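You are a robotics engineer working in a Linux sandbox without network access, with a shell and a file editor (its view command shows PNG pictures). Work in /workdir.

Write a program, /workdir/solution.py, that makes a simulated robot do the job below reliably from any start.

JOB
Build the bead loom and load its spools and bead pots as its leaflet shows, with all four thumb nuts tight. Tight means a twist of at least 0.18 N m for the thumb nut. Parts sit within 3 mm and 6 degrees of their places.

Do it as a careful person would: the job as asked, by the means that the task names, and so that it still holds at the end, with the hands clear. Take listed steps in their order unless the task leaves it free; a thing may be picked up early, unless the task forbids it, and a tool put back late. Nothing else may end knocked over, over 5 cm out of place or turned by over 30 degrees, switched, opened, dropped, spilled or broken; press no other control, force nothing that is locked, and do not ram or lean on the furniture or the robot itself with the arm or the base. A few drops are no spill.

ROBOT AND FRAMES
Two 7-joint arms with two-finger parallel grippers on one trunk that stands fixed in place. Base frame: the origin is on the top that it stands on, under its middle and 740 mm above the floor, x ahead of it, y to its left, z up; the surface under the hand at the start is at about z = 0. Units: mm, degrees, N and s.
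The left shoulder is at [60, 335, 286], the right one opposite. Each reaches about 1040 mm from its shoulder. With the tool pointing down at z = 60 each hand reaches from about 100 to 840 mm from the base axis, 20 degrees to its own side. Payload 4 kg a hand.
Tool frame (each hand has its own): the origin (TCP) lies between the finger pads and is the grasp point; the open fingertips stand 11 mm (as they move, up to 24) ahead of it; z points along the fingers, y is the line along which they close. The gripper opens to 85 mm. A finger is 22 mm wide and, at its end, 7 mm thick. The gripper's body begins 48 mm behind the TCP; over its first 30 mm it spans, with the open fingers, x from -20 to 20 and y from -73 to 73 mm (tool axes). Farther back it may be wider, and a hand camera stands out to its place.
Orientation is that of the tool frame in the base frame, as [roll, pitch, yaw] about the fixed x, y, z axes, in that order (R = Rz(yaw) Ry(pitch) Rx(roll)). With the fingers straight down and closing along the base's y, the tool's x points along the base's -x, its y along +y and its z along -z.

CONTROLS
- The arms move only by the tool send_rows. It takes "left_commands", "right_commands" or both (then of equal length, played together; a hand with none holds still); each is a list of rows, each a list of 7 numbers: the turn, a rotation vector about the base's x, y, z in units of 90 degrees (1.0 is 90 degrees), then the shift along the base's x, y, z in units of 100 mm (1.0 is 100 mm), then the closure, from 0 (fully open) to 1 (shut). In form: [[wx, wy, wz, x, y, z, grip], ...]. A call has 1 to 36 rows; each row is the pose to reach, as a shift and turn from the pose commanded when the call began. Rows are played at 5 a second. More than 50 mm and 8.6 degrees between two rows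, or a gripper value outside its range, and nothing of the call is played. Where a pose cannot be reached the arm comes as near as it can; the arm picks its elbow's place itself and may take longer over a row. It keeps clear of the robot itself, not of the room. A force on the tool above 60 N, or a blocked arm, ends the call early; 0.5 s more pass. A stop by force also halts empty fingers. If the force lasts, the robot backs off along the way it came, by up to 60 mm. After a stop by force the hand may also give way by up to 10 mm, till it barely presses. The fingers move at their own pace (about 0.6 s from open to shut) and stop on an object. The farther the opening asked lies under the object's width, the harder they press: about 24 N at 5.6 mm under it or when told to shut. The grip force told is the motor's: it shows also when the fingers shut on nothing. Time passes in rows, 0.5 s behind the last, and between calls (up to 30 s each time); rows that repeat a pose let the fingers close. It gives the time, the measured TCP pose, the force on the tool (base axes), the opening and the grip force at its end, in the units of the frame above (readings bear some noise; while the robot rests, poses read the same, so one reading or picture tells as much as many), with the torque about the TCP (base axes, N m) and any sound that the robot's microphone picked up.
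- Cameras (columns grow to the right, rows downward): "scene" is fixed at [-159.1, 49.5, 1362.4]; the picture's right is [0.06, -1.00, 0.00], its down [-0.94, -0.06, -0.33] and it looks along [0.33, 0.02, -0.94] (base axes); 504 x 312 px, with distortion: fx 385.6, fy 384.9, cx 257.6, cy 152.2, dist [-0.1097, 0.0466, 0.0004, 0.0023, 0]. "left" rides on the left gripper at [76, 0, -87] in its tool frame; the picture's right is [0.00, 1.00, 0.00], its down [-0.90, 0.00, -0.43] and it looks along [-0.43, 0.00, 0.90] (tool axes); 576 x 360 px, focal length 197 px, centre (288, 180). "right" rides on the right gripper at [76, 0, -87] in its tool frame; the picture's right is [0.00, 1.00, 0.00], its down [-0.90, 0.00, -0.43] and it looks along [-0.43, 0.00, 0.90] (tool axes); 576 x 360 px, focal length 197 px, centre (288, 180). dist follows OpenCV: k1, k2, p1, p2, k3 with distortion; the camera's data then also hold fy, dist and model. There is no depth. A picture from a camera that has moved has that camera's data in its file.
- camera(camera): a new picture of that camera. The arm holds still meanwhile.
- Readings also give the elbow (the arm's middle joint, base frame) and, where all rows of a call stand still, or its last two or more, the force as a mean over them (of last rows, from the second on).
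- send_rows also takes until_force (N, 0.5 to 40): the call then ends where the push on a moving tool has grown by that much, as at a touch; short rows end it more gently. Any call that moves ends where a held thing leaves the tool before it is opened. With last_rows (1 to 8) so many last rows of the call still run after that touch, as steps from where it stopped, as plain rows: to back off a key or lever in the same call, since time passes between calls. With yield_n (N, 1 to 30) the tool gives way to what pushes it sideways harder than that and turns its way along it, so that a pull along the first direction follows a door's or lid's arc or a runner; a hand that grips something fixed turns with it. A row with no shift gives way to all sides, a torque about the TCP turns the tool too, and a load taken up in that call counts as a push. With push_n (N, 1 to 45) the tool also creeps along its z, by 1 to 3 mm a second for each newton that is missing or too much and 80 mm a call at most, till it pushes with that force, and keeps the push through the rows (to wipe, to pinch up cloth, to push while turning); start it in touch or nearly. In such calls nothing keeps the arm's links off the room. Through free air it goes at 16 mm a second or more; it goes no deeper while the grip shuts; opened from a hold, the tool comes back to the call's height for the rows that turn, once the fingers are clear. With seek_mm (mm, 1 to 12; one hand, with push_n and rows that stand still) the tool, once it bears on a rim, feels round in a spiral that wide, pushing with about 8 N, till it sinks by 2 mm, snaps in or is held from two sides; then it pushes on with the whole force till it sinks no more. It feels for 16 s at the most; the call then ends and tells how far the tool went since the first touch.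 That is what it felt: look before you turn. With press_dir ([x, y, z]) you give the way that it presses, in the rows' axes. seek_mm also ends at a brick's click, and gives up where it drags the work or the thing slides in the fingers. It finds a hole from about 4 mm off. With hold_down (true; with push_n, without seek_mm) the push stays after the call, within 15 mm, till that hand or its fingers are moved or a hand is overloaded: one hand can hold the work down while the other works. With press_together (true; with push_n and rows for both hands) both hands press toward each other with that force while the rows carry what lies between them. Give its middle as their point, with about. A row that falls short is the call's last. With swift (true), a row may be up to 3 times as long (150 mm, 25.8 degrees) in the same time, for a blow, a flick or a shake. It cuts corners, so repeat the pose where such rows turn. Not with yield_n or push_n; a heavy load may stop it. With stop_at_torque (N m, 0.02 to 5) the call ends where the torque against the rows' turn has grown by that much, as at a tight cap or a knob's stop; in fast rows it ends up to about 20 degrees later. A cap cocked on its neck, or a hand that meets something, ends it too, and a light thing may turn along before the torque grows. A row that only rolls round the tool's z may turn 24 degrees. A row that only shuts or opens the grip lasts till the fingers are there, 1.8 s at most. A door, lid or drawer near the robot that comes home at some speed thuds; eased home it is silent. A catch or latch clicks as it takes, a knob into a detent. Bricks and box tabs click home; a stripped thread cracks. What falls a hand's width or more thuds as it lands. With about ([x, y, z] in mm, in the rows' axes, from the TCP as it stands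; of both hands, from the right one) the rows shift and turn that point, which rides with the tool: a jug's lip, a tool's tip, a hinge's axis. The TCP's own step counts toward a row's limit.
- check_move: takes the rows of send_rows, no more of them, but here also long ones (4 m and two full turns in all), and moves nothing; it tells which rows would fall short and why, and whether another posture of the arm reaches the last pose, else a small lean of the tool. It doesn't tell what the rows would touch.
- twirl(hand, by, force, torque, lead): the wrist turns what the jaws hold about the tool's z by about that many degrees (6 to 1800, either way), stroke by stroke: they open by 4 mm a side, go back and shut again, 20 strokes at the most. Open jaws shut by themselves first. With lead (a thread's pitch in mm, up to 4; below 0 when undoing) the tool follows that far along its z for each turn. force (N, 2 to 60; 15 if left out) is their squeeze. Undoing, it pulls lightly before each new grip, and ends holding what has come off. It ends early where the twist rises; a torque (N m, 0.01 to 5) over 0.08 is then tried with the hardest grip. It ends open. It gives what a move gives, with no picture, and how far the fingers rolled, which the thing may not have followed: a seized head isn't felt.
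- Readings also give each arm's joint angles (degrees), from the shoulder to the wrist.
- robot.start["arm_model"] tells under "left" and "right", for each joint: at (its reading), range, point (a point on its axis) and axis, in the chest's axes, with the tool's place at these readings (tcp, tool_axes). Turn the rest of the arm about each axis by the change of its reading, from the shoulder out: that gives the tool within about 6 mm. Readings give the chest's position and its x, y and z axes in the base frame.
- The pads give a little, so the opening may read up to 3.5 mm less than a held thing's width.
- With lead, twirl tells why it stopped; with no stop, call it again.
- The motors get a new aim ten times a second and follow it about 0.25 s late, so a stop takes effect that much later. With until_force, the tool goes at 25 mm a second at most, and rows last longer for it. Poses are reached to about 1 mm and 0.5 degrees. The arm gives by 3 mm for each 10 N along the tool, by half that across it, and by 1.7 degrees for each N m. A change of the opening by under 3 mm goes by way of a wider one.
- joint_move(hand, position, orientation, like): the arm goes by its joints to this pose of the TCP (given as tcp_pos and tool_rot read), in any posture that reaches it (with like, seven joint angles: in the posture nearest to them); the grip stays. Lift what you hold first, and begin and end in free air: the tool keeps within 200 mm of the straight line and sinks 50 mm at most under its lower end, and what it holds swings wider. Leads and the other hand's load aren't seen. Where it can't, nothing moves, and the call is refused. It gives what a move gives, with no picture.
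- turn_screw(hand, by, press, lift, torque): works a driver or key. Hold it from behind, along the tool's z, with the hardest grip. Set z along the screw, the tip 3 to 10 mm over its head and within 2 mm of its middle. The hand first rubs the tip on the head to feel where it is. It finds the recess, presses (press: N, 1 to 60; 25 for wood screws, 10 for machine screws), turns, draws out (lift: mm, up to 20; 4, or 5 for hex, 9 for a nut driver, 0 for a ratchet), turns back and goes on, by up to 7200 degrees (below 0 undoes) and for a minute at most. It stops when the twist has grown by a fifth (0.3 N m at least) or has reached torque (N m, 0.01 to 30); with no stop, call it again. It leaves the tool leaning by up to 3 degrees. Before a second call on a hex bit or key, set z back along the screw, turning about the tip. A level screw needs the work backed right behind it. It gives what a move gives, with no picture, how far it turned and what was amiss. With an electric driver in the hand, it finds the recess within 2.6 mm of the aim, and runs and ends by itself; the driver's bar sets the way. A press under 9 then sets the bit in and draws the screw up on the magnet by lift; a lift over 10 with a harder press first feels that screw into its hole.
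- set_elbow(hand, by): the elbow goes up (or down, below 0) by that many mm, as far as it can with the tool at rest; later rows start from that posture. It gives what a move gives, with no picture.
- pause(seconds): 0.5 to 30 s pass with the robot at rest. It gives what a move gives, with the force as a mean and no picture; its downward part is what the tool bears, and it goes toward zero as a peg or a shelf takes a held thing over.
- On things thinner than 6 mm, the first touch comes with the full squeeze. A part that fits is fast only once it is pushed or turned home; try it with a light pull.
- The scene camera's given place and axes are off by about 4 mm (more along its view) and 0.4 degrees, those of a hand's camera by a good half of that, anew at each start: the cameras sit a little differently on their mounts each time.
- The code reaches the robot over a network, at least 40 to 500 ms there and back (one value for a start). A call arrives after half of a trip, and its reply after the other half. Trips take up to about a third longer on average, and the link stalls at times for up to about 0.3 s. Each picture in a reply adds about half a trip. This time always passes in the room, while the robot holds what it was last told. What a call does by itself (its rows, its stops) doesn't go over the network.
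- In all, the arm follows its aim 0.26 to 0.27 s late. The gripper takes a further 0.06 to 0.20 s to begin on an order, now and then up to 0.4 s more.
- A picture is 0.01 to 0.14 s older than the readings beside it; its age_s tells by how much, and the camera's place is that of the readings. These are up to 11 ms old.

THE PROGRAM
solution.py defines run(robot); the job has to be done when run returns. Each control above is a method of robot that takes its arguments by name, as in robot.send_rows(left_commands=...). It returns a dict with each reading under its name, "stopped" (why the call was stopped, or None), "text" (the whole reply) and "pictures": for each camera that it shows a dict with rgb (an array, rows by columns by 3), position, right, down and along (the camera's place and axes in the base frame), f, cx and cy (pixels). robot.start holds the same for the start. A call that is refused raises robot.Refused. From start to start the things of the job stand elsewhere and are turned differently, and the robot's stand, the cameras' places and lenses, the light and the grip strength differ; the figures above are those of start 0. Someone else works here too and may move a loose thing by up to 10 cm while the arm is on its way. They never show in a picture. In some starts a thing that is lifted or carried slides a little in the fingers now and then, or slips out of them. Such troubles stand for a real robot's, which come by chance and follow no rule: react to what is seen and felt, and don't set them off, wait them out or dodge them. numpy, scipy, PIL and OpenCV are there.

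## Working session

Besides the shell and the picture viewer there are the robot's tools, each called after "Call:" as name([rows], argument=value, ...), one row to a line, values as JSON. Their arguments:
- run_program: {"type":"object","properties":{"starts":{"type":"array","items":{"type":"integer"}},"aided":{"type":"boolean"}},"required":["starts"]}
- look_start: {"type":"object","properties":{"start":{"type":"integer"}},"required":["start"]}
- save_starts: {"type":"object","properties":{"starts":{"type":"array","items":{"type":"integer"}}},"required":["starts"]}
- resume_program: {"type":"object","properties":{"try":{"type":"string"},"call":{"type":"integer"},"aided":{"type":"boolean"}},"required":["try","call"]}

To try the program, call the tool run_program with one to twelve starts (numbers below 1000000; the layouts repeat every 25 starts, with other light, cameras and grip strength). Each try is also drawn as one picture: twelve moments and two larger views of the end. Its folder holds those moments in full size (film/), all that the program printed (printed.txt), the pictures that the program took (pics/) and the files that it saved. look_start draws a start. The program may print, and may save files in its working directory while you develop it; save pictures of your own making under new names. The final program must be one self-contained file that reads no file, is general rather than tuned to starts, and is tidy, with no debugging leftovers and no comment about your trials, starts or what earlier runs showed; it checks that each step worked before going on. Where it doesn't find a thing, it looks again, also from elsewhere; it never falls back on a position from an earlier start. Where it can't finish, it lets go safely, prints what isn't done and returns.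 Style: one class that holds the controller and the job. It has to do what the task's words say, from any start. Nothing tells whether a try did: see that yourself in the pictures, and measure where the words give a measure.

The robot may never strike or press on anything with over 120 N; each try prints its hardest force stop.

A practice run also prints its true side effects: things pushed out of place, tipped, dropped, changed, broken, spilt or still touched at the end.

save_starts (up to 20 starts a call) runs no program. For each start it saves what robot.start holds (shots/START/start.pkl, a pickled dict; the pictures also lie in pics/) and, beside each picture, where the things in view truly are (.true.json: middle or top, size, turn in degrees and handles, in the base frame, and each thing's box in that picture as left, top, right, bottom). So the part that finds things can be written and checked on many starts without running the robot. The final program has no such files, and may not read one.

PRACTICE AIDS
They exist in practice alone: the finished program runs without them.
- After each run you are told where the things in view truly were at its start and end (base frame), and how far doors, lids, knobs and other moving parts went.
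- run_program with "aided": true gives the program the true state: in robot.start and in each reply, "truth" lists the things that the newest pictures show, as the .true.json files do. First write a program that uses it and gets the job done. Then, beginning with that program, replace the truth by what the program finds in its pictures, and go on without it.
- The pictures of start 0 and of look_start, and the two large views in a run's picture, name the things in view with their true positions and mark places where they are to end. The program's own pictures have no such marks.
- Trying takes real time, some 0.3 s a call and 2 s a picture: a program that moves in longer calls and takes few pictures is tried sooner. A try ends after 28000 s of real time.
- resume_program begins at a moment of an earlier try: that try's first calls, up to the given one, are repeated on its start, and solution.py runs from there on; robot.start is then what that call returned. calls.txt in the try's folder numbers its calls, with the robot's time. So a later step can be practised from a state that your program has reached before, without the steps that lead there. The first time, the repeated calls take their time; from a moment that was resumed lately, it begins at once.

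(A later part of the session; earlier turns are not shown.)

View /workdir/v/a.png

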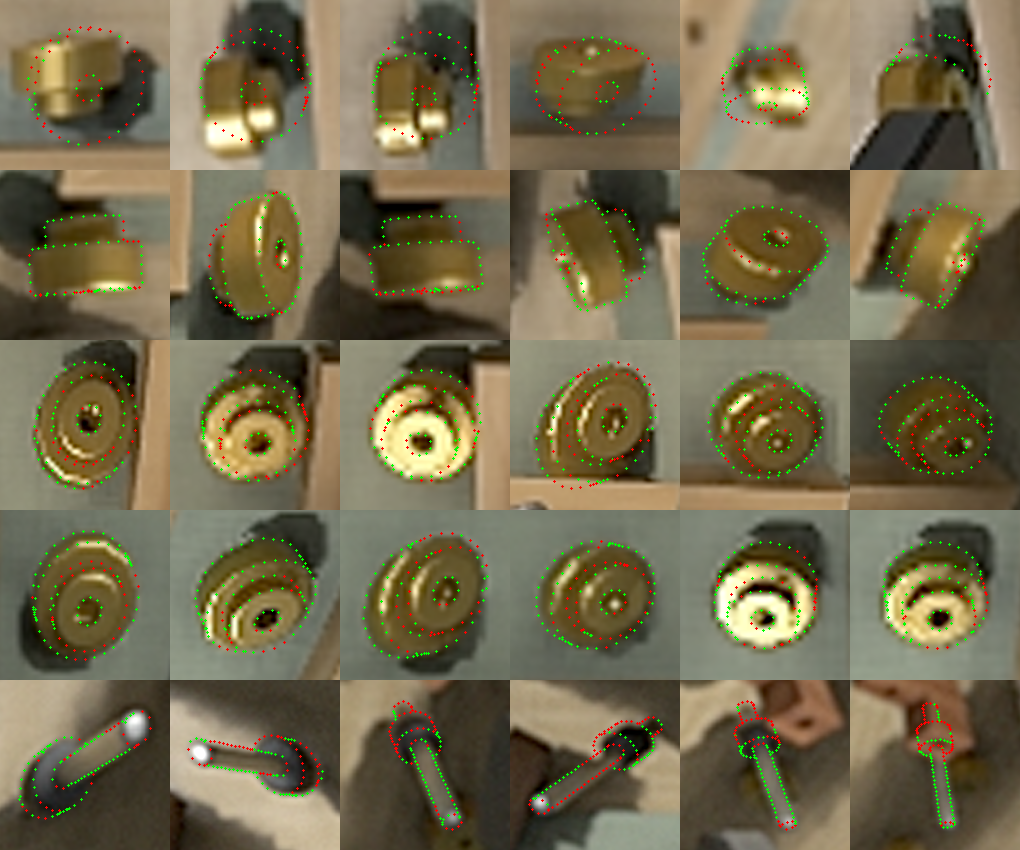

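```bash
cd /workdir; ls src dev; wc -l src/*.py; cat src/a_geom.py src/b_parts.py
```

```text
dev:
allparts.py
am1.py
build.sh
collate.py
e1.py
e2.py
e3.py
e4.py
e5.py
e6.py
e7.py
fake.py
kin0.py
leaf.py
lib0.py
load.py
meas.py
mech.py
par.sh
rect.py
sheet.py
survey_tail.py
t1.py
t10.py
t11.py
t2.py
t3.py
t4.py
t5.py
t6.py
t7.py
t8.py
t9.py
t_mat.py
t_survey.py
x1.pkl

src:
a_geom.py
b_parts.py
c_arm.py
d_view.py
e_fit.py
f_find.py
m_class.py
  143 src/a_geom.py
  113 src/b_parts.py
  118 src/c_arm.py
   98 src/d_view.py
  159 src/e_fit.py
  219 src/f_find.py
  284 src/m_class.py
 1134 total
"""Builds the bead loom and loads its bead pots and spools as its leaflet shows.

Units are mm, degrees and N. A pose is a 4 x 4 matrix in the robot's base frame.
"""
from collections import Counter
from itertools import islice
from types import SimpleNamespace

import cv2
import numpy as np
from scipy import ndimage
from scipy.sparse.csgraph import dijkstra
from scipy.spatial import KDTree
from scipy.spatial.transform import Rotation

# ---------------------------------------------------------------- geometry


def pose(shift=(0, 0, 0), turn=(0, 0, 0)):
    """The pose with this position and this rotation vector."""
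    m = np.eye(4)
    m[:3, :3] = Rotation.from_rotvec(turn, degrees=True).as_matrix()
    m[:3, 3] = shift
    return m


def spin(yaw):
    return pose(turn=(0, 0, yaw))


def pitch(angle):
    return pose(turn=(0, angle, 0))


def raised(m, height):
    """A pose, or each of many, moved straight up."""
    m = m.copy()
    m[..., 2, 3] += height
    return m


def inverse(m):
    return np.linalg.inv(m)


def carry(m, points):
    """Points taken out of the frame m (or out of each of many)."""
    return np.asarray(points, float) @ np.swapaxes(m[..., :3, :3], -1, -2) + m[..., None, :3, 3]


def turn_between(a, b):
    """The rotation vector, in base axes, that turns the pose a into b."""
    return Rotation.from_matrix(b[..., :3, :3] @ np.swapaxes(a[..., :3, :3], -1, -2)).as_rotvec(degrees=True)


def norm(v):
    return np.linalg.norm(v, axis=-1)


def grid(*axes):
    return np.stack(np.meshgrid(*axes, indexing='ij'), -1).reshape(-1, len(axes)).astype(float)


def span(low, high, step):
    """Evenly spread values from low to high, at most step apart."""
    return np.linspace(low, high, int(np.ceil((high - low) / step)) + 1)


def box(low, high, stuff):
    low, high = np.array(low, float), np.array(high, float)
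    return SimpleNamespace(round=False, centre=(low + high) / 2, half=(high - low) / 2, stuff=stuff)


def rod(radius, z0, z1, stuff, x=0, y=0):
    """A cylinder along z."""
    return SimpleNamespace(round=True, centre=np.array([x, y, (z0 + z1) / 2]),
                           half=np.array([radius, radius, (z1 - z0) / 2]), stuff=stuff)


def inside(solids, points):
    found = np.zeros(len(points), bool)
    for s in solids:
        d = np.abs(points - s.centre)
        if s.round:
            found |= (norm(d[:, :2]) < s.half[0]) & (d[:, 2] < s.half[2])
        else:
            found |= (d < s.half).all(1)
    return found


def ray_entry(s, eye, rays, shrink=0.0):
    """Where each ray eye + t * ray enters the solid, as t; infinite where it misses."""
    origin, half = eye - s.centre, s.half - shrink
    rays = np.where(np.abs(rays) < 1e-9, 1e-9, rays)
    a, b = (-half - origin) / rays, (half - origin) / rays
    near, far = np.minimum(a, b), np.maximum(a, b)
    if s.round:
        square = (rays[:, :2] ** 2).sum(1)
        middle = -(rays[:, :2] @ origin[:2]) / square
        chord = np.sqrt(np.maximum(middle ** 2 - (origin[:2] @ origin[:2] - half[0] ** 2) / square, 0))
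        enter, leave = np.maximum(middle - chord, near[:, 2]), np.minimum(middle + chord, far[:, 2])
    else:
        enter, leave = near.max(1), far.min(1)
    return np.where((enter < leave) & (enter > 0), enter, np.inf)


def skin(s, step):
    """Points all over a solid's surface."""
    z = span(-s.half[2], s.half[2], step)
    if not s.round:
        points = grid(span(-s.half[0], s.half[0], step), span(-s.half[1], s.half[1], step), z)
        return s.centre + points[(np.abs(points) > s.half - 1e-6).any(1)]
    rings = [(s.half[0], h) for h in z] + [(r, h) for r in span(0, s.half[0], step)[:-1] for h in z[[0, -1]]]
    return s.centre + np.vstack([circle(r, max(int(2 * np.pi * r / step), 8))[0] + (0, 0, h) for r, h in rings])


def circle(radius, count):
    """Points round the z axis, with their tangents and outward directions."""
    angle = (np.arange(count) + 0.5) * 2 * np.pi / count
    out = np.c_[np.cos(angle), np.sin(angle), np.zeros(count)]
    return radius * out, np.cross((0, 0, 1), out), out


def sharp_edges(solids, step):
    """Points on the outer edges of a body made of solids, with their tangents."""
    found = []
    for s in solids:
        if s.round:
            points, along, out = circle(s.half[0], max(int(2 * np.pi * s.half[0] / step), 8))
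            found += [(s.centre + points + (0, 0, z), along, out, np.cross(out, along))
                      for z in (-s.half[2], s.half[2])]
            continue
        for axis in range(3):
            along, u, v = np.roll(np.eye(3), -axis, 0)
            count = max(int(2 * s.half[axis] / step), 2)
            line = s.centre + np.outer((np.arange(count) + 0.5) / count * 2 - 1, along * s.half)
            found += [(line + (i * u + j * v) * s.half, *np.tile([[along], [u], [v]], (1, count, 1)))
                      for i in (-1, 1) for j in (-1, 1)]
    points, along, u, v = (np.vstack(column) for column in zip(*found))
    filled = sum(inside(solids, points + 0.3 * (i * u + j * v)).astype(int) for i in (-1, 1) for j in (-1, 1))
    return points[filled % 2 == 1], along[filled % 2 == 1]


# ---------------------------------------------------------------- the kit


def shape(solids, holes=(), grips=(), rests=((0, 0, 0),), leans=(), flips=(), step=3.0, round_about_z=False):
    """The model of a part.

    holes: (x, y, z, radius) of each hole's mouth.
    grips: (point, closing axis, width, how far the fingertips go past the point).
    rests: the turns in which it can lie; the first ones are the handiest.
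    leans: the turns in which it may lean on something.
    flips: the poses, other than turns about z of a round part, in which it looks the same.
    """
    points, along = sharp_edges([s for s in solids if s.stuff != 'coil'], step)
    for x, y, z, radius in holes:
        rim, tangent, _ = circle(radius, max(int(2 * np.pi * radius / step), 10))
        points, along = np.vstack([points, rim + (x, y, z)]), np.vstack([along, tangent])
    cloud = np.vstack([skin(s, 1.4 * step) for s in solids])
    middle = (cloud.min(0) + cloud.max(0)) / 2
    core = grid(*(span(low + 1, high - 1, step) for low, high in zip(cloud.min(0), cloud.max(0))))
    lying = []
    for turn in (*rests, *leans):
        m = pose(turn=turn) @ pose(-middle)
        lying.append(raised(m, -carry(m, cloud)[:, 2].min()))
    return SimpleNamespace(solids=solids, holes=holes, grips=grips, edge_points=points, edge_along=along,
                           cloud=cloud, core=core[inside(solids, core)], middle=middle,
                           radius=norm(cloud - middle).max(), step=step,
                           rests=lying[:len(rests)], leans=lying[len(rests):],
                           flips=[np.eye(4), *flips], round=round_about_z)


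def pot(colour):
    return shape([rod(13, 0, 25, colour), rod(14, 25, 31, colour)],
                 grips=[((0, 0, 26), Y, 28, 12), ((0, 0, 15.5), Z, 31, 6)],
                 rests=[(0, 0, 0), (0, 88, 0), (0, 180, 0)], round_about_z=True)


def spool(colour):
    return shape([rod(13.5, 0, 2, 'white'), rod(12, 2, 34, colour), rod(13.5, 34, 36, 'white')],
                 holes=[(0, 0, 0, 3.5), (0, 0, 36, 3.5)],
                 grips=[((0, 0, 32), Y, 26.5, 16), ((0, 0, 18), Z, 36, 6)],
                 rests=[(0, 0, 0), (0, 90, 0)], flips=[pose((0, 0, 36), (0, 180, 0))], round_about_z=True)


X, Y, Z = np.eye(3)
STUDS = [(u, v) for u in (78, -78) for v in (26, -54)]
SHAPES = {
    'base': shape([box((-145, -70, 0), (145, 70, 18), 'wood')]
                  + [rod(3, 18, 94, 'steel', u, v) for u, v in STUDS]
                  + [rod(3, 18, 30, 'wood', u / 78 * 102, v) for u, v in STUDS],
                  holes=[(u, -26, 18, 14.5) for u in (-40, 0, 40)] + [(u, 50, 18, 4.1) for u in (-28, 28)], step=4.5),
    'rack': shape([box((-140, -16, 0), (140, 16, 14), 'wood')]
                  + [rod(2.3, 14, 20, 'steel', u, 0) for u in (-81, -27, 27, 81)],
                  holes=[(u, 0, 14, 4.1) for u in (-122, 122)], flips=[spin(180)], step=4.5),
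    'cheek': shape([box((-35.5, -8, 0), (-13.5, 8, 52), 'walnut'), box((-13.5, -8, 0), (15, 8, 35), 'walnut'),
                    box((15, -8, 0), (24, 8, 23), 'walnut'), box((24, -8, 0), (35.5, 8, 35), 'walnut')],
                   holes=[(-24.5, 0, 52, 3.45), (-0.5, 0, 35, 3.45)],
                   grips=[((-24.5, 0, 36), Y, 16, 16), ((-4, 0, 24), Y, 16, 12), ((0, 0, 24), X, 71, 6)],
                   rests=[(0, 0, 0), (90, 0, 0), (-90, 0, 0), (0, -90, 0)]),
    'roller': shape([rod(10, -30.5, 30.5, 'wood'), rod(4, -52, 52, 'steel'),
                     rod(12.3, 52, 62.5, 'black'), rod(12.3, -62.5, -52, 'black')],
                    grips=[((0, 0, z), Y, 20, 6) for z in (0, -16, 16)],
                    rests=[(0, 90, 0)], flips=[pitch(180)], round_about_z=True),
    'comb': shape([box((-10, -52, 0), (10, 52, 12), 'wood'), box((-3.5, -26, 12), (3.5, 26, 19), 'coil')],
                  holes=[(0, y, z, 3.5) for y in (-40, 40) for z in (0, 12)],
                  grips=[((0, y, 6), X, 20, 3.5) for y in (0, -18, 18)] + [((0, 0, 9.5), Z, 19, 6)],
                  rests=[(0, 0, 0), (0, 90, 0), (0, 133, 0)], flips=[spin(180)]),
    'nut': shape([rod(9, 0, 6, 'brass'), rod(12.9, 6, 16, 'brass')], holes=[(0, 0, 0, 3), (0, 0, 16, 3)],
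                 grips=[((0, 0, 11), Y, 25.7, 4.5), ((0, 0, 8), Z, 16, 6)],
                 rests=[(0, 0, 0), (0, 57, 0), (0, 90, 0), (0, 180, 0)], leans=[(0, 28, 0), (0, 140, 0)],
                 step=2.5, round_about_z=True),
    'pin': shape([rod(3.4, 0, 13, 'steel'), rod(8, 13, 23, 'black'), rod(3, 23, 62, 'steel')],
                 grips=[((0, 0, 44), Y, 6, 13)], rests=[(0, 0, 0), (0, 97, 0)], leans=[(0, 72, 0), (0, 45, 0)], step=2.0,
                 round_about_z=True),
    'red pot': pot('red'), 'white pot': pot('white'), 'teal pot': pot('teal'),
    'blue spool': spool('blue'), 'yellow spool': spool('yellow'),
}

# Each stuff's brightness, red less green and green less blue (logarithms, from the green mat's), and their spread.
COLOURS = {
    'mat': ((-0.2, 0, 0), (0.7, 0.03, 0.04)),
    'grey mat': ((0, 0.06, -0.04), (0.7, 0.03, 0.05)),
    'wood': ((-0.1, 0.23, 0.18), (0.6, 0.045, 0.07)),
    'walnut': ((-0.8, 0.44, 0.21), (0.6, 0.075, 0.11)),
    'brass': ((-0.45, 0.23, 0.54), (0.7, 0.05, 0.12)),
    'steel': ((-0.3, 0.11, 0.02), (0.6, 0.09, 0.15)),
    'coil': ((-0.3, 0.14, 0), (0.4, 0.05, 0.08)),
    'black': ((-1.15, 0.08, -0.04), (0.4, 0.06, 0.11)),
    'white': ((0.3, 0.065, -0.095), (0.4, 0.02, 0.03)),
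    'yellow': ((-0.3, 0.28, 0.78), (0.5, 0.04, 0.2)),
    'red': ((-0.7, 1.0, 0), (0.5, 0.3, 0.07)),
    'teal': ((-0.55, -0.7, -0.12), (0.45, 0.25, 0.06)),
    'blue': ((-0.8, -0.3, -0.5), (0.55, 0.12, 0.12)),
}

# The leaflet's steps: the part, its seat on the loom's base, and how far it slides down into it.
STEPS = [
    [('cheek', pose((u / 78 * 102.5, v, 18), (0, 0, 0 if u > 0 else 180)), 76) for u, v in STUDS],
    [('roller', pose((u, -14, 45), (90, 0, 0)), 12) for u in (122, -122)],
    [('comb', pose((u, -14, 70)), 24) for u in (78, -78)],
    [('nut', pose((u, v, 82)), 12) for u, v in STUDS],
    [(name, pose((u, -26, 6)), 12) for name, u in (('red pot', -40), ('white pot', 0), ('teal pot', 40))],
    [('pin', pose((u, 50, 5)), 13) for u in (-28, 28)],
    [(name, pose((u, 50, 28)), 39) for name, u in (('blue spool', -28), ('yellow spool', 28))],
]
KIT = Counter(kind for step in STEPS for kind, _, _ in step)
THREAD = 6.4    # a nut slides down its stud to this height above its seat; the rest takes turning

# The room, from the far left corner of the green mat.
MAT = (330, 605)
WALLS = (230, 38)
LEAFLETS = [(10, -518, -88), (3, -1118, -688)]      # foot x, right y, left y
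LEAFLET_TOP = (213, 233)                            # behind and above its foot
```

```bash
cd /workdir; cat src/c_arm.py src/d_view.py src/e_fit.py
```

```text
# ---------------------------------------------------------------- the robot's body

DOWN = pitch(180)
MOUNT = np.array([[0, -0.9027, -0.4303, 75.67], [1, 0, 0, 0], [0, -0.4303, 0.9027, -87], [0, 0, 0, 1]])
WRIST = 310             # from the TCP back to the wrist's middle
TRAVEL = 140            # the hand's lowest point crosses the table at this height
PARKED = (0, -25, 0, 60, 0, 60)
HIGH_POSTURES = [(15, 95, 70), (-5, 95, 55), (-20, 120, 80)]     # shoulder, elbow and wrist, for getting round things


def fingertip(gap):
    """How far the fingertips stand ahead of the TCP."""
    return np.sqrt(57.5 ** 2 - (gap / 2 - 5.7) ** 2) - 33


def hand_boxes(shut, wide):
    """The hand as boxes (low corner, high corner) in the tool's frame, for y >= 0, as its gap goes
    from shut to wide: first the fingers and the palm, then what is mounted on the wrist."""
    y, out, tip, back = shut / 2, wide / 2, fingertip(shut), fingertip(wide)
    return np.array([[(-11.5, y, back - 38), (11.5, out + 7.5, tip)],
                     [(-11, y, back - 40), (11, out + 13.5, tip - 6)],
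                     [(-17, y, back - 52), (17, out + 34, tip - 35)],
                     [(-20, 4 + shut / 5, -95), (20, 63 + 0.16 * wide, tip - 50)],
                     [(-20, 0, -100), (20, 40, -48)],
                     [(-59, 0, -125), (-28, 23, -78)],
                     [(36, 0, -123), (100, 25, -77)],
                     [(30, 0, -183), (88, 49, -140)]])


def corners(boxes):
    """The corners of hand boxes and of their mirror images."""
    picks = grid((0, 1), (0, 1), (0, 1))
    points = (boxes[:, :1] + picks * (boxes[:, 1:] - boxes[:, :1])).reshape(-1, 3)
    return np.vstack([points, points * (1, -1, 1)])


def box_distance(boxes, points):
    """Signed distance of points in the tool's frame from the nearest hand box."""
    x, y, z = (points[..., k].astype(np.float32) for k in range(3))
    y = np.abs(y)
    least = np.full(x.shape, np.inf, np.float32)
    for low, high in boxes.astype(np.float32):
        dx, dz = np.maximum(low[0] - x, x - high[0]), np.maximum(low[2] - z, z - high[2])
        dy = np.maximum(low[1] - y, y - high[1]) if low[1] > 0 else y - high[1]
        outer = np.sqrt(np.maximum(dx, 0) ** 2 + np.maximum(dy, 0) ** 2 + np.maximum(dz, 0) ** 2)
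        least = np.minimum(least, outer + np.minimum(np.maximum(np.maximum(dx, dy), dz), 0))
    return least


def balls(points, radius):
    """Rows of x, y, z and radius."""
    points = np.asarray(points, float)
    return np.concatenate([points, np.full(points.shape[:-1] + (1,), float(radius))], -1)


def forward(arm, joints):
    """For rows of joint angles: the tool's poses, and each joint's point and axis."""
    joints = np.atleast_2d(joints)
    turn, shift = np.tile(np.eye(3), (len(joints), 1, 1)), np.tile(arm.chest, (len(joints), 1))
    points, axes = [], []
    for j, (axis, point) in enumerate(zip(arm.axis, arm.point)):
        cross = np.cross(np.eye(3), axis)
        angle = np.radians(joints[:, j] - arm.at[j])[:, None, None]
        points.append(turn @ point + shift)
        axes.append(turn @ axis)
        turn = turn @ (np.eye(3) + np.sin(angle) * cross + (1 - np.cos(angle)) * cross @ cross)
        shift = points[-1] - turn @ point
    tools = np.tile(np.eye(4), (len(joints), 1, 1))
    tools[:, :3, :3], tools[:, :3, 3] = turn @ arm.tool_axes.T, turn @ arm.tcp + shift
    return tools, np.stack(points, 1), np.stack(axes, 1)


def solve_joints(arm, tools, swivel=0.0, near=None):
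    """Elbow-up joint angles for the tool poses, with the third joint at swivel or as in near;
    and whether each pose is reached inside the joints' ranges."""
    if near is None:
        wrist = tools[:, :3, 3] - WRIST * tools[:, :3, 2] - arm.chest - arm.point[0]
        joints = np.tile([0.0, 30, swivel, 100, 0, 60, 0], (len(tools), 1))
        joints[:, 0] = np.degrees(np.arctan2(wrist[:, 1], wrist[:, 0])) * np.sign(arm.axis[0, 2])
        now, _, axes = forward(arm, joints)
        across = np.cross(now[:, :3, 0], tools[:, :3, 0]) + np.cross(now[:, :3, 1], tools[:, :3, 1])
        aligned = (now[:, :3, :2] * tools[:, :3, :2]).sum((1, 2))
        joints[:, 6] = np.degrees(np.arctan2((across * axes[:, 6]).sum(1), aligned))
    else:
        joints = np.array(np.broadcast_to(near, (len(tools), 7)), float)
    free = [0, 1, 3, 4, 5, 6]
    low, high = arm.range[:, 0] + 2, arm.range[:, 1] - 2
    for _ in range(16):
        now, points, axes = forward(arm, joints)
        miss = np.c_[tools[:, :3, 3] - now[:, :3, 3], 300 * np.radians(turn_between(now, tools))]
        moves = np.concatenate([np.cross(axes, now[:, None, :3, 3] - points), 300 * axes], 2)[:, free]
        change = np.degrees(np.linalg.solve(moves @ moves.transpose(0, 2, 1) + 25 * np.eye(6), moves @ miss[..., None]))
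        joints[:, free] += change[..., 0] / np.maximum(np.abs(change).max(1) / 25, 1)
        joints[:, :6] = np.clip(joints[:, :6], low[:6], high[:6])
    if near is None:
        joints[:, 6] = (joints[:, 6] + 180) % 360 - 180
    return joints, (norm(miss) < 0.5) & (joints[:, 6] > low[6] + 6) & (joints[:, 6] < high[6] - 6)


def arm_balls(arm, joints):
    """Balls that cover the arm from its shoulder to the gripper's body, for rows of joint angles."""
    tools, points, _ = forward(arm, joints)
    flange = tools[:, :3, 3] - 130 * tools[:, :3, 2]
    links = [(points[:, 1], points[:, 3], 54, 9), (points[:, 3], points[:, 5], 48, 7), (points[:, 5], flange, 42, 7)]
    return np.concatenate([balls(np.linspace(a, b, count + 1, axis=1)[:, 1:], radius)
                           for a, b, radius, count in links], 1)


def stand_balls(arms):
    """Balls that cover the arms' columns and the mast between them."""
    found = [balls(grid([0], [0], range(0, 1000, 25)), 20), balls(grid([0], [0], (10, 40)), 52),
             balls(grid(range(-90, 31, 20), (-12, 12), (85, 110)), 28)]
    for arm in arms:
        x, y, _ = arm.chest + arm.point[0]
        found.append(balls(grid([x], [y], range(0, 310, 25)), 52))
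    return np.vstack(found)


# ---------------------------------------------------------------- pictures

FOCAL = 196.6
SIZE = np.array([576, 360])


def project(camera, points):
    """Pixels and depths of points in a hand camera."""
    local = (points - camera[:3, 3]) @ camera[:3, :3]
    return FOCAL * local[..., :2] / np.maximum(local[..., 2:], 1e-3) + (SIZE - 1) / 2, local[..., 2]


def pixel_rays(camera, pixels):
    """The rays through pixels, scaled to unit depth."""
    return np.c_[(pixels - (SIZE - 1) / 2) / FOCAL, np.ones(len(pixels))] @ camera[:3, :3].T


def hand_screen(mount, gap, margin):
    """For each pixel, the depth at which the camera's own hand hides the view."""
    rays = pixel_rays(mount, grid(np.arange(0.5, SIZE[1], 2), np.arange(0.5, SIZE[0], 2))[:, ::-1])
    depth = np.full(len(rays), 1e4)
    for low, high in [*hand_boxes(gap, gap)[:5], ((-20, 0, -100), (20, 80 * gap / 85, -30))]:
        for side in (1, -1):
            solid = box(low, high, 'black')
            solid.centre[1] *= side
            depth = np.minimum(depth, ray_entry(solid, mount[:3, 3], rays))
    depth = cv2.resize(depth.reshape(SIZE[::-1] // 2).astype(np.float32), SIZE, interpolation=cv2.INTER_NEAREST)
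    return cv2.erode(depth, np.ones((2 * margin + 1, 2 * margin + 1)))


def screened(screen, camera, occluders):
    """The screen with these balls painted in."""
    screen = screen.copy()
    pixels, depth = project(camera, occluders[:, :3])
    for (u, v), d, radius in zip(pixels, depth, occluders[:, 3]):
        if d > radius and abs(u) < 2000 and abs(v) < 2000:
            disc = cv2.circle(np.full_like(screen, 1e4), (int(u), int(v)), int(FOCAL * radius / d), float(d), -1)
            np.minimum(screen, disc, out=screen)
    return screen


def sample(image, pixels, nearest=False):
    """The image's values at any array of pixels."""
    flat = pixels.reshape(-1, 2).astype(np.float32)
    count = len(flat)
    flat = np.resize(flat, (count // 256 + 1, 256, 2))
    values = cv2.remap(image, flat, None, cv2.INTER_NEAREST if nearest else cv2.INTER_LINEAR)
    return values.reshape((-1,) + image.shape[2:])[:count].reshape(pixels.shape[:-1] + image.shape[2:])


def sharpened(rgb):
    """The picture, sharpened till its edges are about as steep as a good camera's."""
    def steepness(image):
        slope = np.hypot(*np.gradient(image.mean(2)))
        return np.sort(slope, None)[-3000:].mean()

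    rgb = rgb.astype(np.float32)
    detail, soft = rgb - cv2.GaussianBlur(rgb, (0, 0), 1.0), steepness(cv2.GaussianBlur(rgb, (0, 0), 1.5))
    amounts = [0, 1, 2, 3.5]
    amount = np.interp(2.3 * soft, [steepness(rgb + k * detail) for k in amounts], amounts)
    return np.maximum(rgb + np.float32(amount) * detail, 0)


def light_at(view, pixels):
    """The logarithm of the picture's values, in which a shadow changes no colour."""
    return np.log(sample(view.rgb, pixels) + 10)


def sighted(view, points):
    """Pixels and depths of points, and which of them are in the picture and clear of the robot."""
    pixels, depth = project(view.camera, points)
    framed = (np.abs(pixels - (SIZE - 1) / 2) < SIZE / 2 - 4).all(-1) & (depth > 30)
    return pixels, depth, framed & (depth < sample(view.screen, pixels, nearest=True))


def find_mat(views):
    """The green mat's far left corner: the mat is cooler in colour than the wood all round it."""
    step, band = 2, 5
    xs, ys = np.arange(0, 760, step), np.arange(-400, 1100, step)
    points = grid(xs, ys, [0]).reshape(len(xs), len(ys), 3)
    contrast, weight = np.zeros((2, 2, len(xs), len(ys)), np.float32)
    for view in views:
        pixels, depth, clear = sighted(view, points)
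        warmth = light_at(view, pixels) @ (1, 0, -1)
        for axis in (0, 1):
            smooth = ndimage.uniform_filter1d(warmth, band, axis)
            good = ndimage.minimum_filter1d(clear & (depth < 750), 2 * band + 1, axis) * (300 / np.maximum(depth, 200)) ** 2
            contrast[axis] += good * np.clip(np.roll(smooth, -3, axis) - np.roll(smooth, 3, axis), -0.5, 0.5)
            weight[axis] += good
    rise = contrast / (weight + 0.05)
    deep, wide = (int(length / step) for length in MAT)
    across = ndimage.uniform_filter1d(rise[0], wide, 1, mode='constant', origin=(wide - 1) // 2) * wide
    along = ndimage.uniform_filter1d(rise[1], deep, 0, mode='constant', origin=(deep - 1) // 2) * deep
    score = (across - np.roll(across, deep, 0) + 2 * along - np.roll(along, wide, 1)) * (ys > 360) * (xs > MAT[0])[:, None]
    i, j = np.unravel_index(score.argmax(), score.shape)
    return np.array([xs[i], ys[j]], float) if min(across[i, j], along[i, j]) > 10 else None


# ---------------------------------------------------------------- fitting models to pictures

LYING = np.array([4, 4, 1e-3, 1e-3, 1e-3, 8])       # how far a fit may shift and turn a thing, along x, y and z
LOOSE = np.array([4, 4, 4, 10, 10, 10])


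def thing(kind, where):
    return SimpleNamespace(kind=kind, pose=where, seat=None)


def middle_of(item):
    return carry(item.pose, [SHAPES[item.kind].middle])[0]


def variants(kind, where):
    """All poses in which a thing looks as it does in this one; a round thing's in steps, from one with y level."""
    model, turns = SHAPES[kind], [np.eye(4)]
    if model.round:
        level = np.degrees(np.arctan2(where[2, 1], where[2, 0])) if abs(where[2, 2]) < 0.999 else 0
        turns = [spin(level + angle) for angle in range(0, 360, 15)]
    return np.array([where @ turn @ flip for turn in turns for flip in model.flips])


def depth_of(item, eye, rays, shrink=0.0):
    """Where rays from the eye enter each of the thing's solids."""
    turn = item.pose[:3, :3]
    return np.array([ray_entry(s, (eye - item.pose[:3, 3]) @ turn, rays @ turn, shrink) for s in SHAPES[item.kind].solids])


def hidden_by(items, eye, points, shrink):
    hidden, rays = np.zeros(len(points), bool), points - eye
    for item in items:
        offset = middle_of(item) - eye
        near = norm(np.cross(rays, offset)) < SHAPES[item.kind].radius * norm(rays)
        if near.any():
            hidden[near] |= depth_of(item, eye, rays[near], shrink).min(0) < 1
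    return hidden


def outline(item, eye):
    """Points on the thing's edges and on its round parts' sides as seen from the eye, with their tangents."""
    model = SHAPES[item.kind]
    points, along = [model.edge_points], [model.edge_along]
    local = (eye - item.pose[:3, 3]) @ item.pose[:3, :3]
    for s in model.solids:
        offset = (local - s.centre)[:2]
        if s.round and norm(offset) > s.half[0]:
            angle, z = grid(np.arctan2(*offset[::-1]) + np.arccos(s.half[0] / norm(offset)) * np.array([-1, 1]),
                            span(1 - s.half[2], s.half[2] - 1, model.step) if s.half[2] > 2 else []).T
            points.append(s.centre + np.c_[s.half[0] * np.cos(angle), s.half[0] * np.sin(angle), z])
            along.append(np.tile(Z, (len(z), 1)))
    points, along = carry(item.pose, np.vstack(points)), np.vstack(along) @ item.pose[:3, :3].T
    shown = ~hidden_by([item], eye, points, 0.15)
    return points[shown], along[shown]


def match_edges(item, view, others, reach):
    """Looks across the thing's outline for the picture's edges, up to reach pixels away."""
    eye = view.camera[:3, 3]
    points, along = outline(item, eye)
    pixels, depth, clear = sighted(view, points)
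    tangent = project(view.camera, points + 0.1 * along)[0] - pixels
    scale = norm(tangent) / 0.1
    clear &= scale * depth > 0.3 * FOCAL
    clear[clear] = ~hidden_by(others, eye, points[clear], -1.0)
    if clear.sum() < 4:
        return None
    points, pixels, depth, tangent = points[clear], pixels[clear], depth[clear], tangent[clear] / scale[clear, None] * 10
    normal = tangent[:, ::-1] * (1, -1)
    steps = np.arange(-reach - 1, reach + 1.1, 0.5)
    across = pixels[:, None] + steps[:, None] * normal[:, None]
    profile = sum(sample(view.rgb, across + k * tangent[:, None]) for k in (-1, 0, 1)) / 3
    slope = norm((profile[:, 2:] - profile[:, :-2]) / (profile.mean(1, keepdims=True) + 10))
    steps, before, here, after = steps[2:-2], slope[:, :-2], slope[:, 1:-1], slope[:, 2:]
    appeal = ((here > before) & (here >= after)) * here / (here + 0.15) * np.exp(-(steps / reach) ** 2)
    best = np.arange(len(points)), appeal.argmax(1)
    a, b, c = before[best], here[best], after[best]
    offset = steps[best[1]] + np.clip(0.25 * (a - c) / np.minimum(a - 2 * b + c, -1e-6), -0.5, 0.5)
    strength = np.clip((b - 0.03) / 0.12, 0, 1) * (appeal[best] > 0)
    pull = np.c_[FOCAL * normal, -((pixels - (SIZE - 1) / 2) * normal).sum(1)] / depth[:, None] @ view.camera[:3, :3].T
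    return SimpleNamespace(view=view, points=points, pull=pull, offset=offset, strength=strength)


def best_views(item, views, count):
    """The views that show most of the thing from nearest."""
    cloud = SHAPES[item.kind].cloud
    cloud = carry(item.pose, cloud[::len(cloud) // 40 + 1])
    worth = [np.mean(sighted(view, cloud)[2] / norm(cloud - view.camera[:3, 3])) for view in views]
    return [views[i] for i in np.argsort(worth)[::-1][:count] if worth[i] > max(worth) / 4]


def lever(matches, frame):
    """How each edge's offset changes as the points shift and turn about a frame's axes."""
    turning = np.radians(np.cross(matches.points - frame[:3, 3], matches.pull))
    return np.c_[matches.pull @ frame[:3, :3], turning @ frame[:3, :3]]


def robust_step(levers, offsets, strengths, spread, strayed, reach):
    """The step that best brings edges onto their matches, held back by the spread expected of the whole fit."""
    step = np.zeros(len(spread))
    for width in (0.6 * reach, 0.4 * reach, 0.25 * reach):
        weight = strengths / (1 + ((offsets - levers @ step) / width) ** 2) ** 2
        normal = levers.T * weight @ levers + np.diag(2 / spread ** 2)
        step = np.linalg.solve(normal, levers.T @ (weight * offsets) - 2 * strayed / spread ** 2)
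    return step


def fit(item, views, others=(), spread=LYING, reaches=(4, 3, 2, 1.5, 1.5), axes=np.eye(3)):
    """The thing, moved along and about the axes till its outline lies on the pictures' edges.
    Its support is the share of the outline that then does."""
    item, strayed = thing(item.kind, item.pose), np.zeros(6)
    item.support = item.seen = 0.0
    for reach in reaches:
        found = [m for m in (match_edges(item, view, others, reach) for view in views) if m]
        if not found:
            break
        frame = pose(middle_of(item))
        frame[:3, :3] = axes
        levers = np.vstack([lever(m, frame) for m in found])
        offsets, strengths = np.hstack([m.offset for m in found]), np.hstack([m.strength for m in found])
        step = robust_step(levers, offsets, strengths, spread, strayed, reach)
        strayed += step
        item.pose = frame @ pose(step[:3], step[3:]) @ inverse(frame) @ item.pose
        item.support = np.mean(strengths * np.exp(-((offsets - levers @ step) / 0.8) ** 2))
        item.seen = len(offsets)
    return item


def fit_mounts(items, views, others=(), reaches=(6, 4, 3, 2, 1.5, 1.5)):
    """Finds how the cameras really sit on the hands, together with the poses of things that lie on the table."""
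    arms = list({view.arm.hand: view.arm for view in views}.values())
    spread = np.r_[np.tile([2.5, 2.5, 5, 0.25, 0.25, 0.25], len(arms)), np.tile(LYING, len(items))]
    for reach in reaches:
        frames = [pose(middle_of(item)) for item in items]
        levers, offsets, strengths = [], [], []
        for i, item in enumerate(items):
            for m in (match_edges(item, view, [o for o in others if o is not item], reach)
                      for view in best_views(item, views, len(views))):
                if m:
                    rows = np.zeros((len(m.offset), len(arms) + len(items), 6))
                    rows[:, [arm is m.view.arm for arm in arms].index(True)] = -lever(m, m.view.camera)
                    rows[:, len(arms) + i] = lever(m, frames[i])
                    levers.append(rows.reshape(len(rows), -1))
                    offsets.append(m.offset)
                    strengths.append(m.strength / 4)
        strayed = np.zeros((len(arms) + len(items), 6))
        for k, arm in enumerate(arms):
            error = inverse(MOUNT) @ arm.mount
            strayed[k] = np.r_[error[:3, 3], turn_between(np.eye(4), error)]
        steps = robust_step(np.vstack(levers), np.hstack(offsets), np.hstack(strengths), spread, strayed.ravel(), reach)
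        steps = [pose(step[:3], step[3:]) for step in steps.reshape(-1, 6)]
        for arm, step in zip(arms, steps):
            arm.mount = arm.mount @ step
        for item, frame, step in zip(items, frames, steps[len(arms):]):
            item.pose = frame @ step @ inverse(frame) @ item.pose
        for view in views:
            view.camera = view.tool @ view.arm.mount
```

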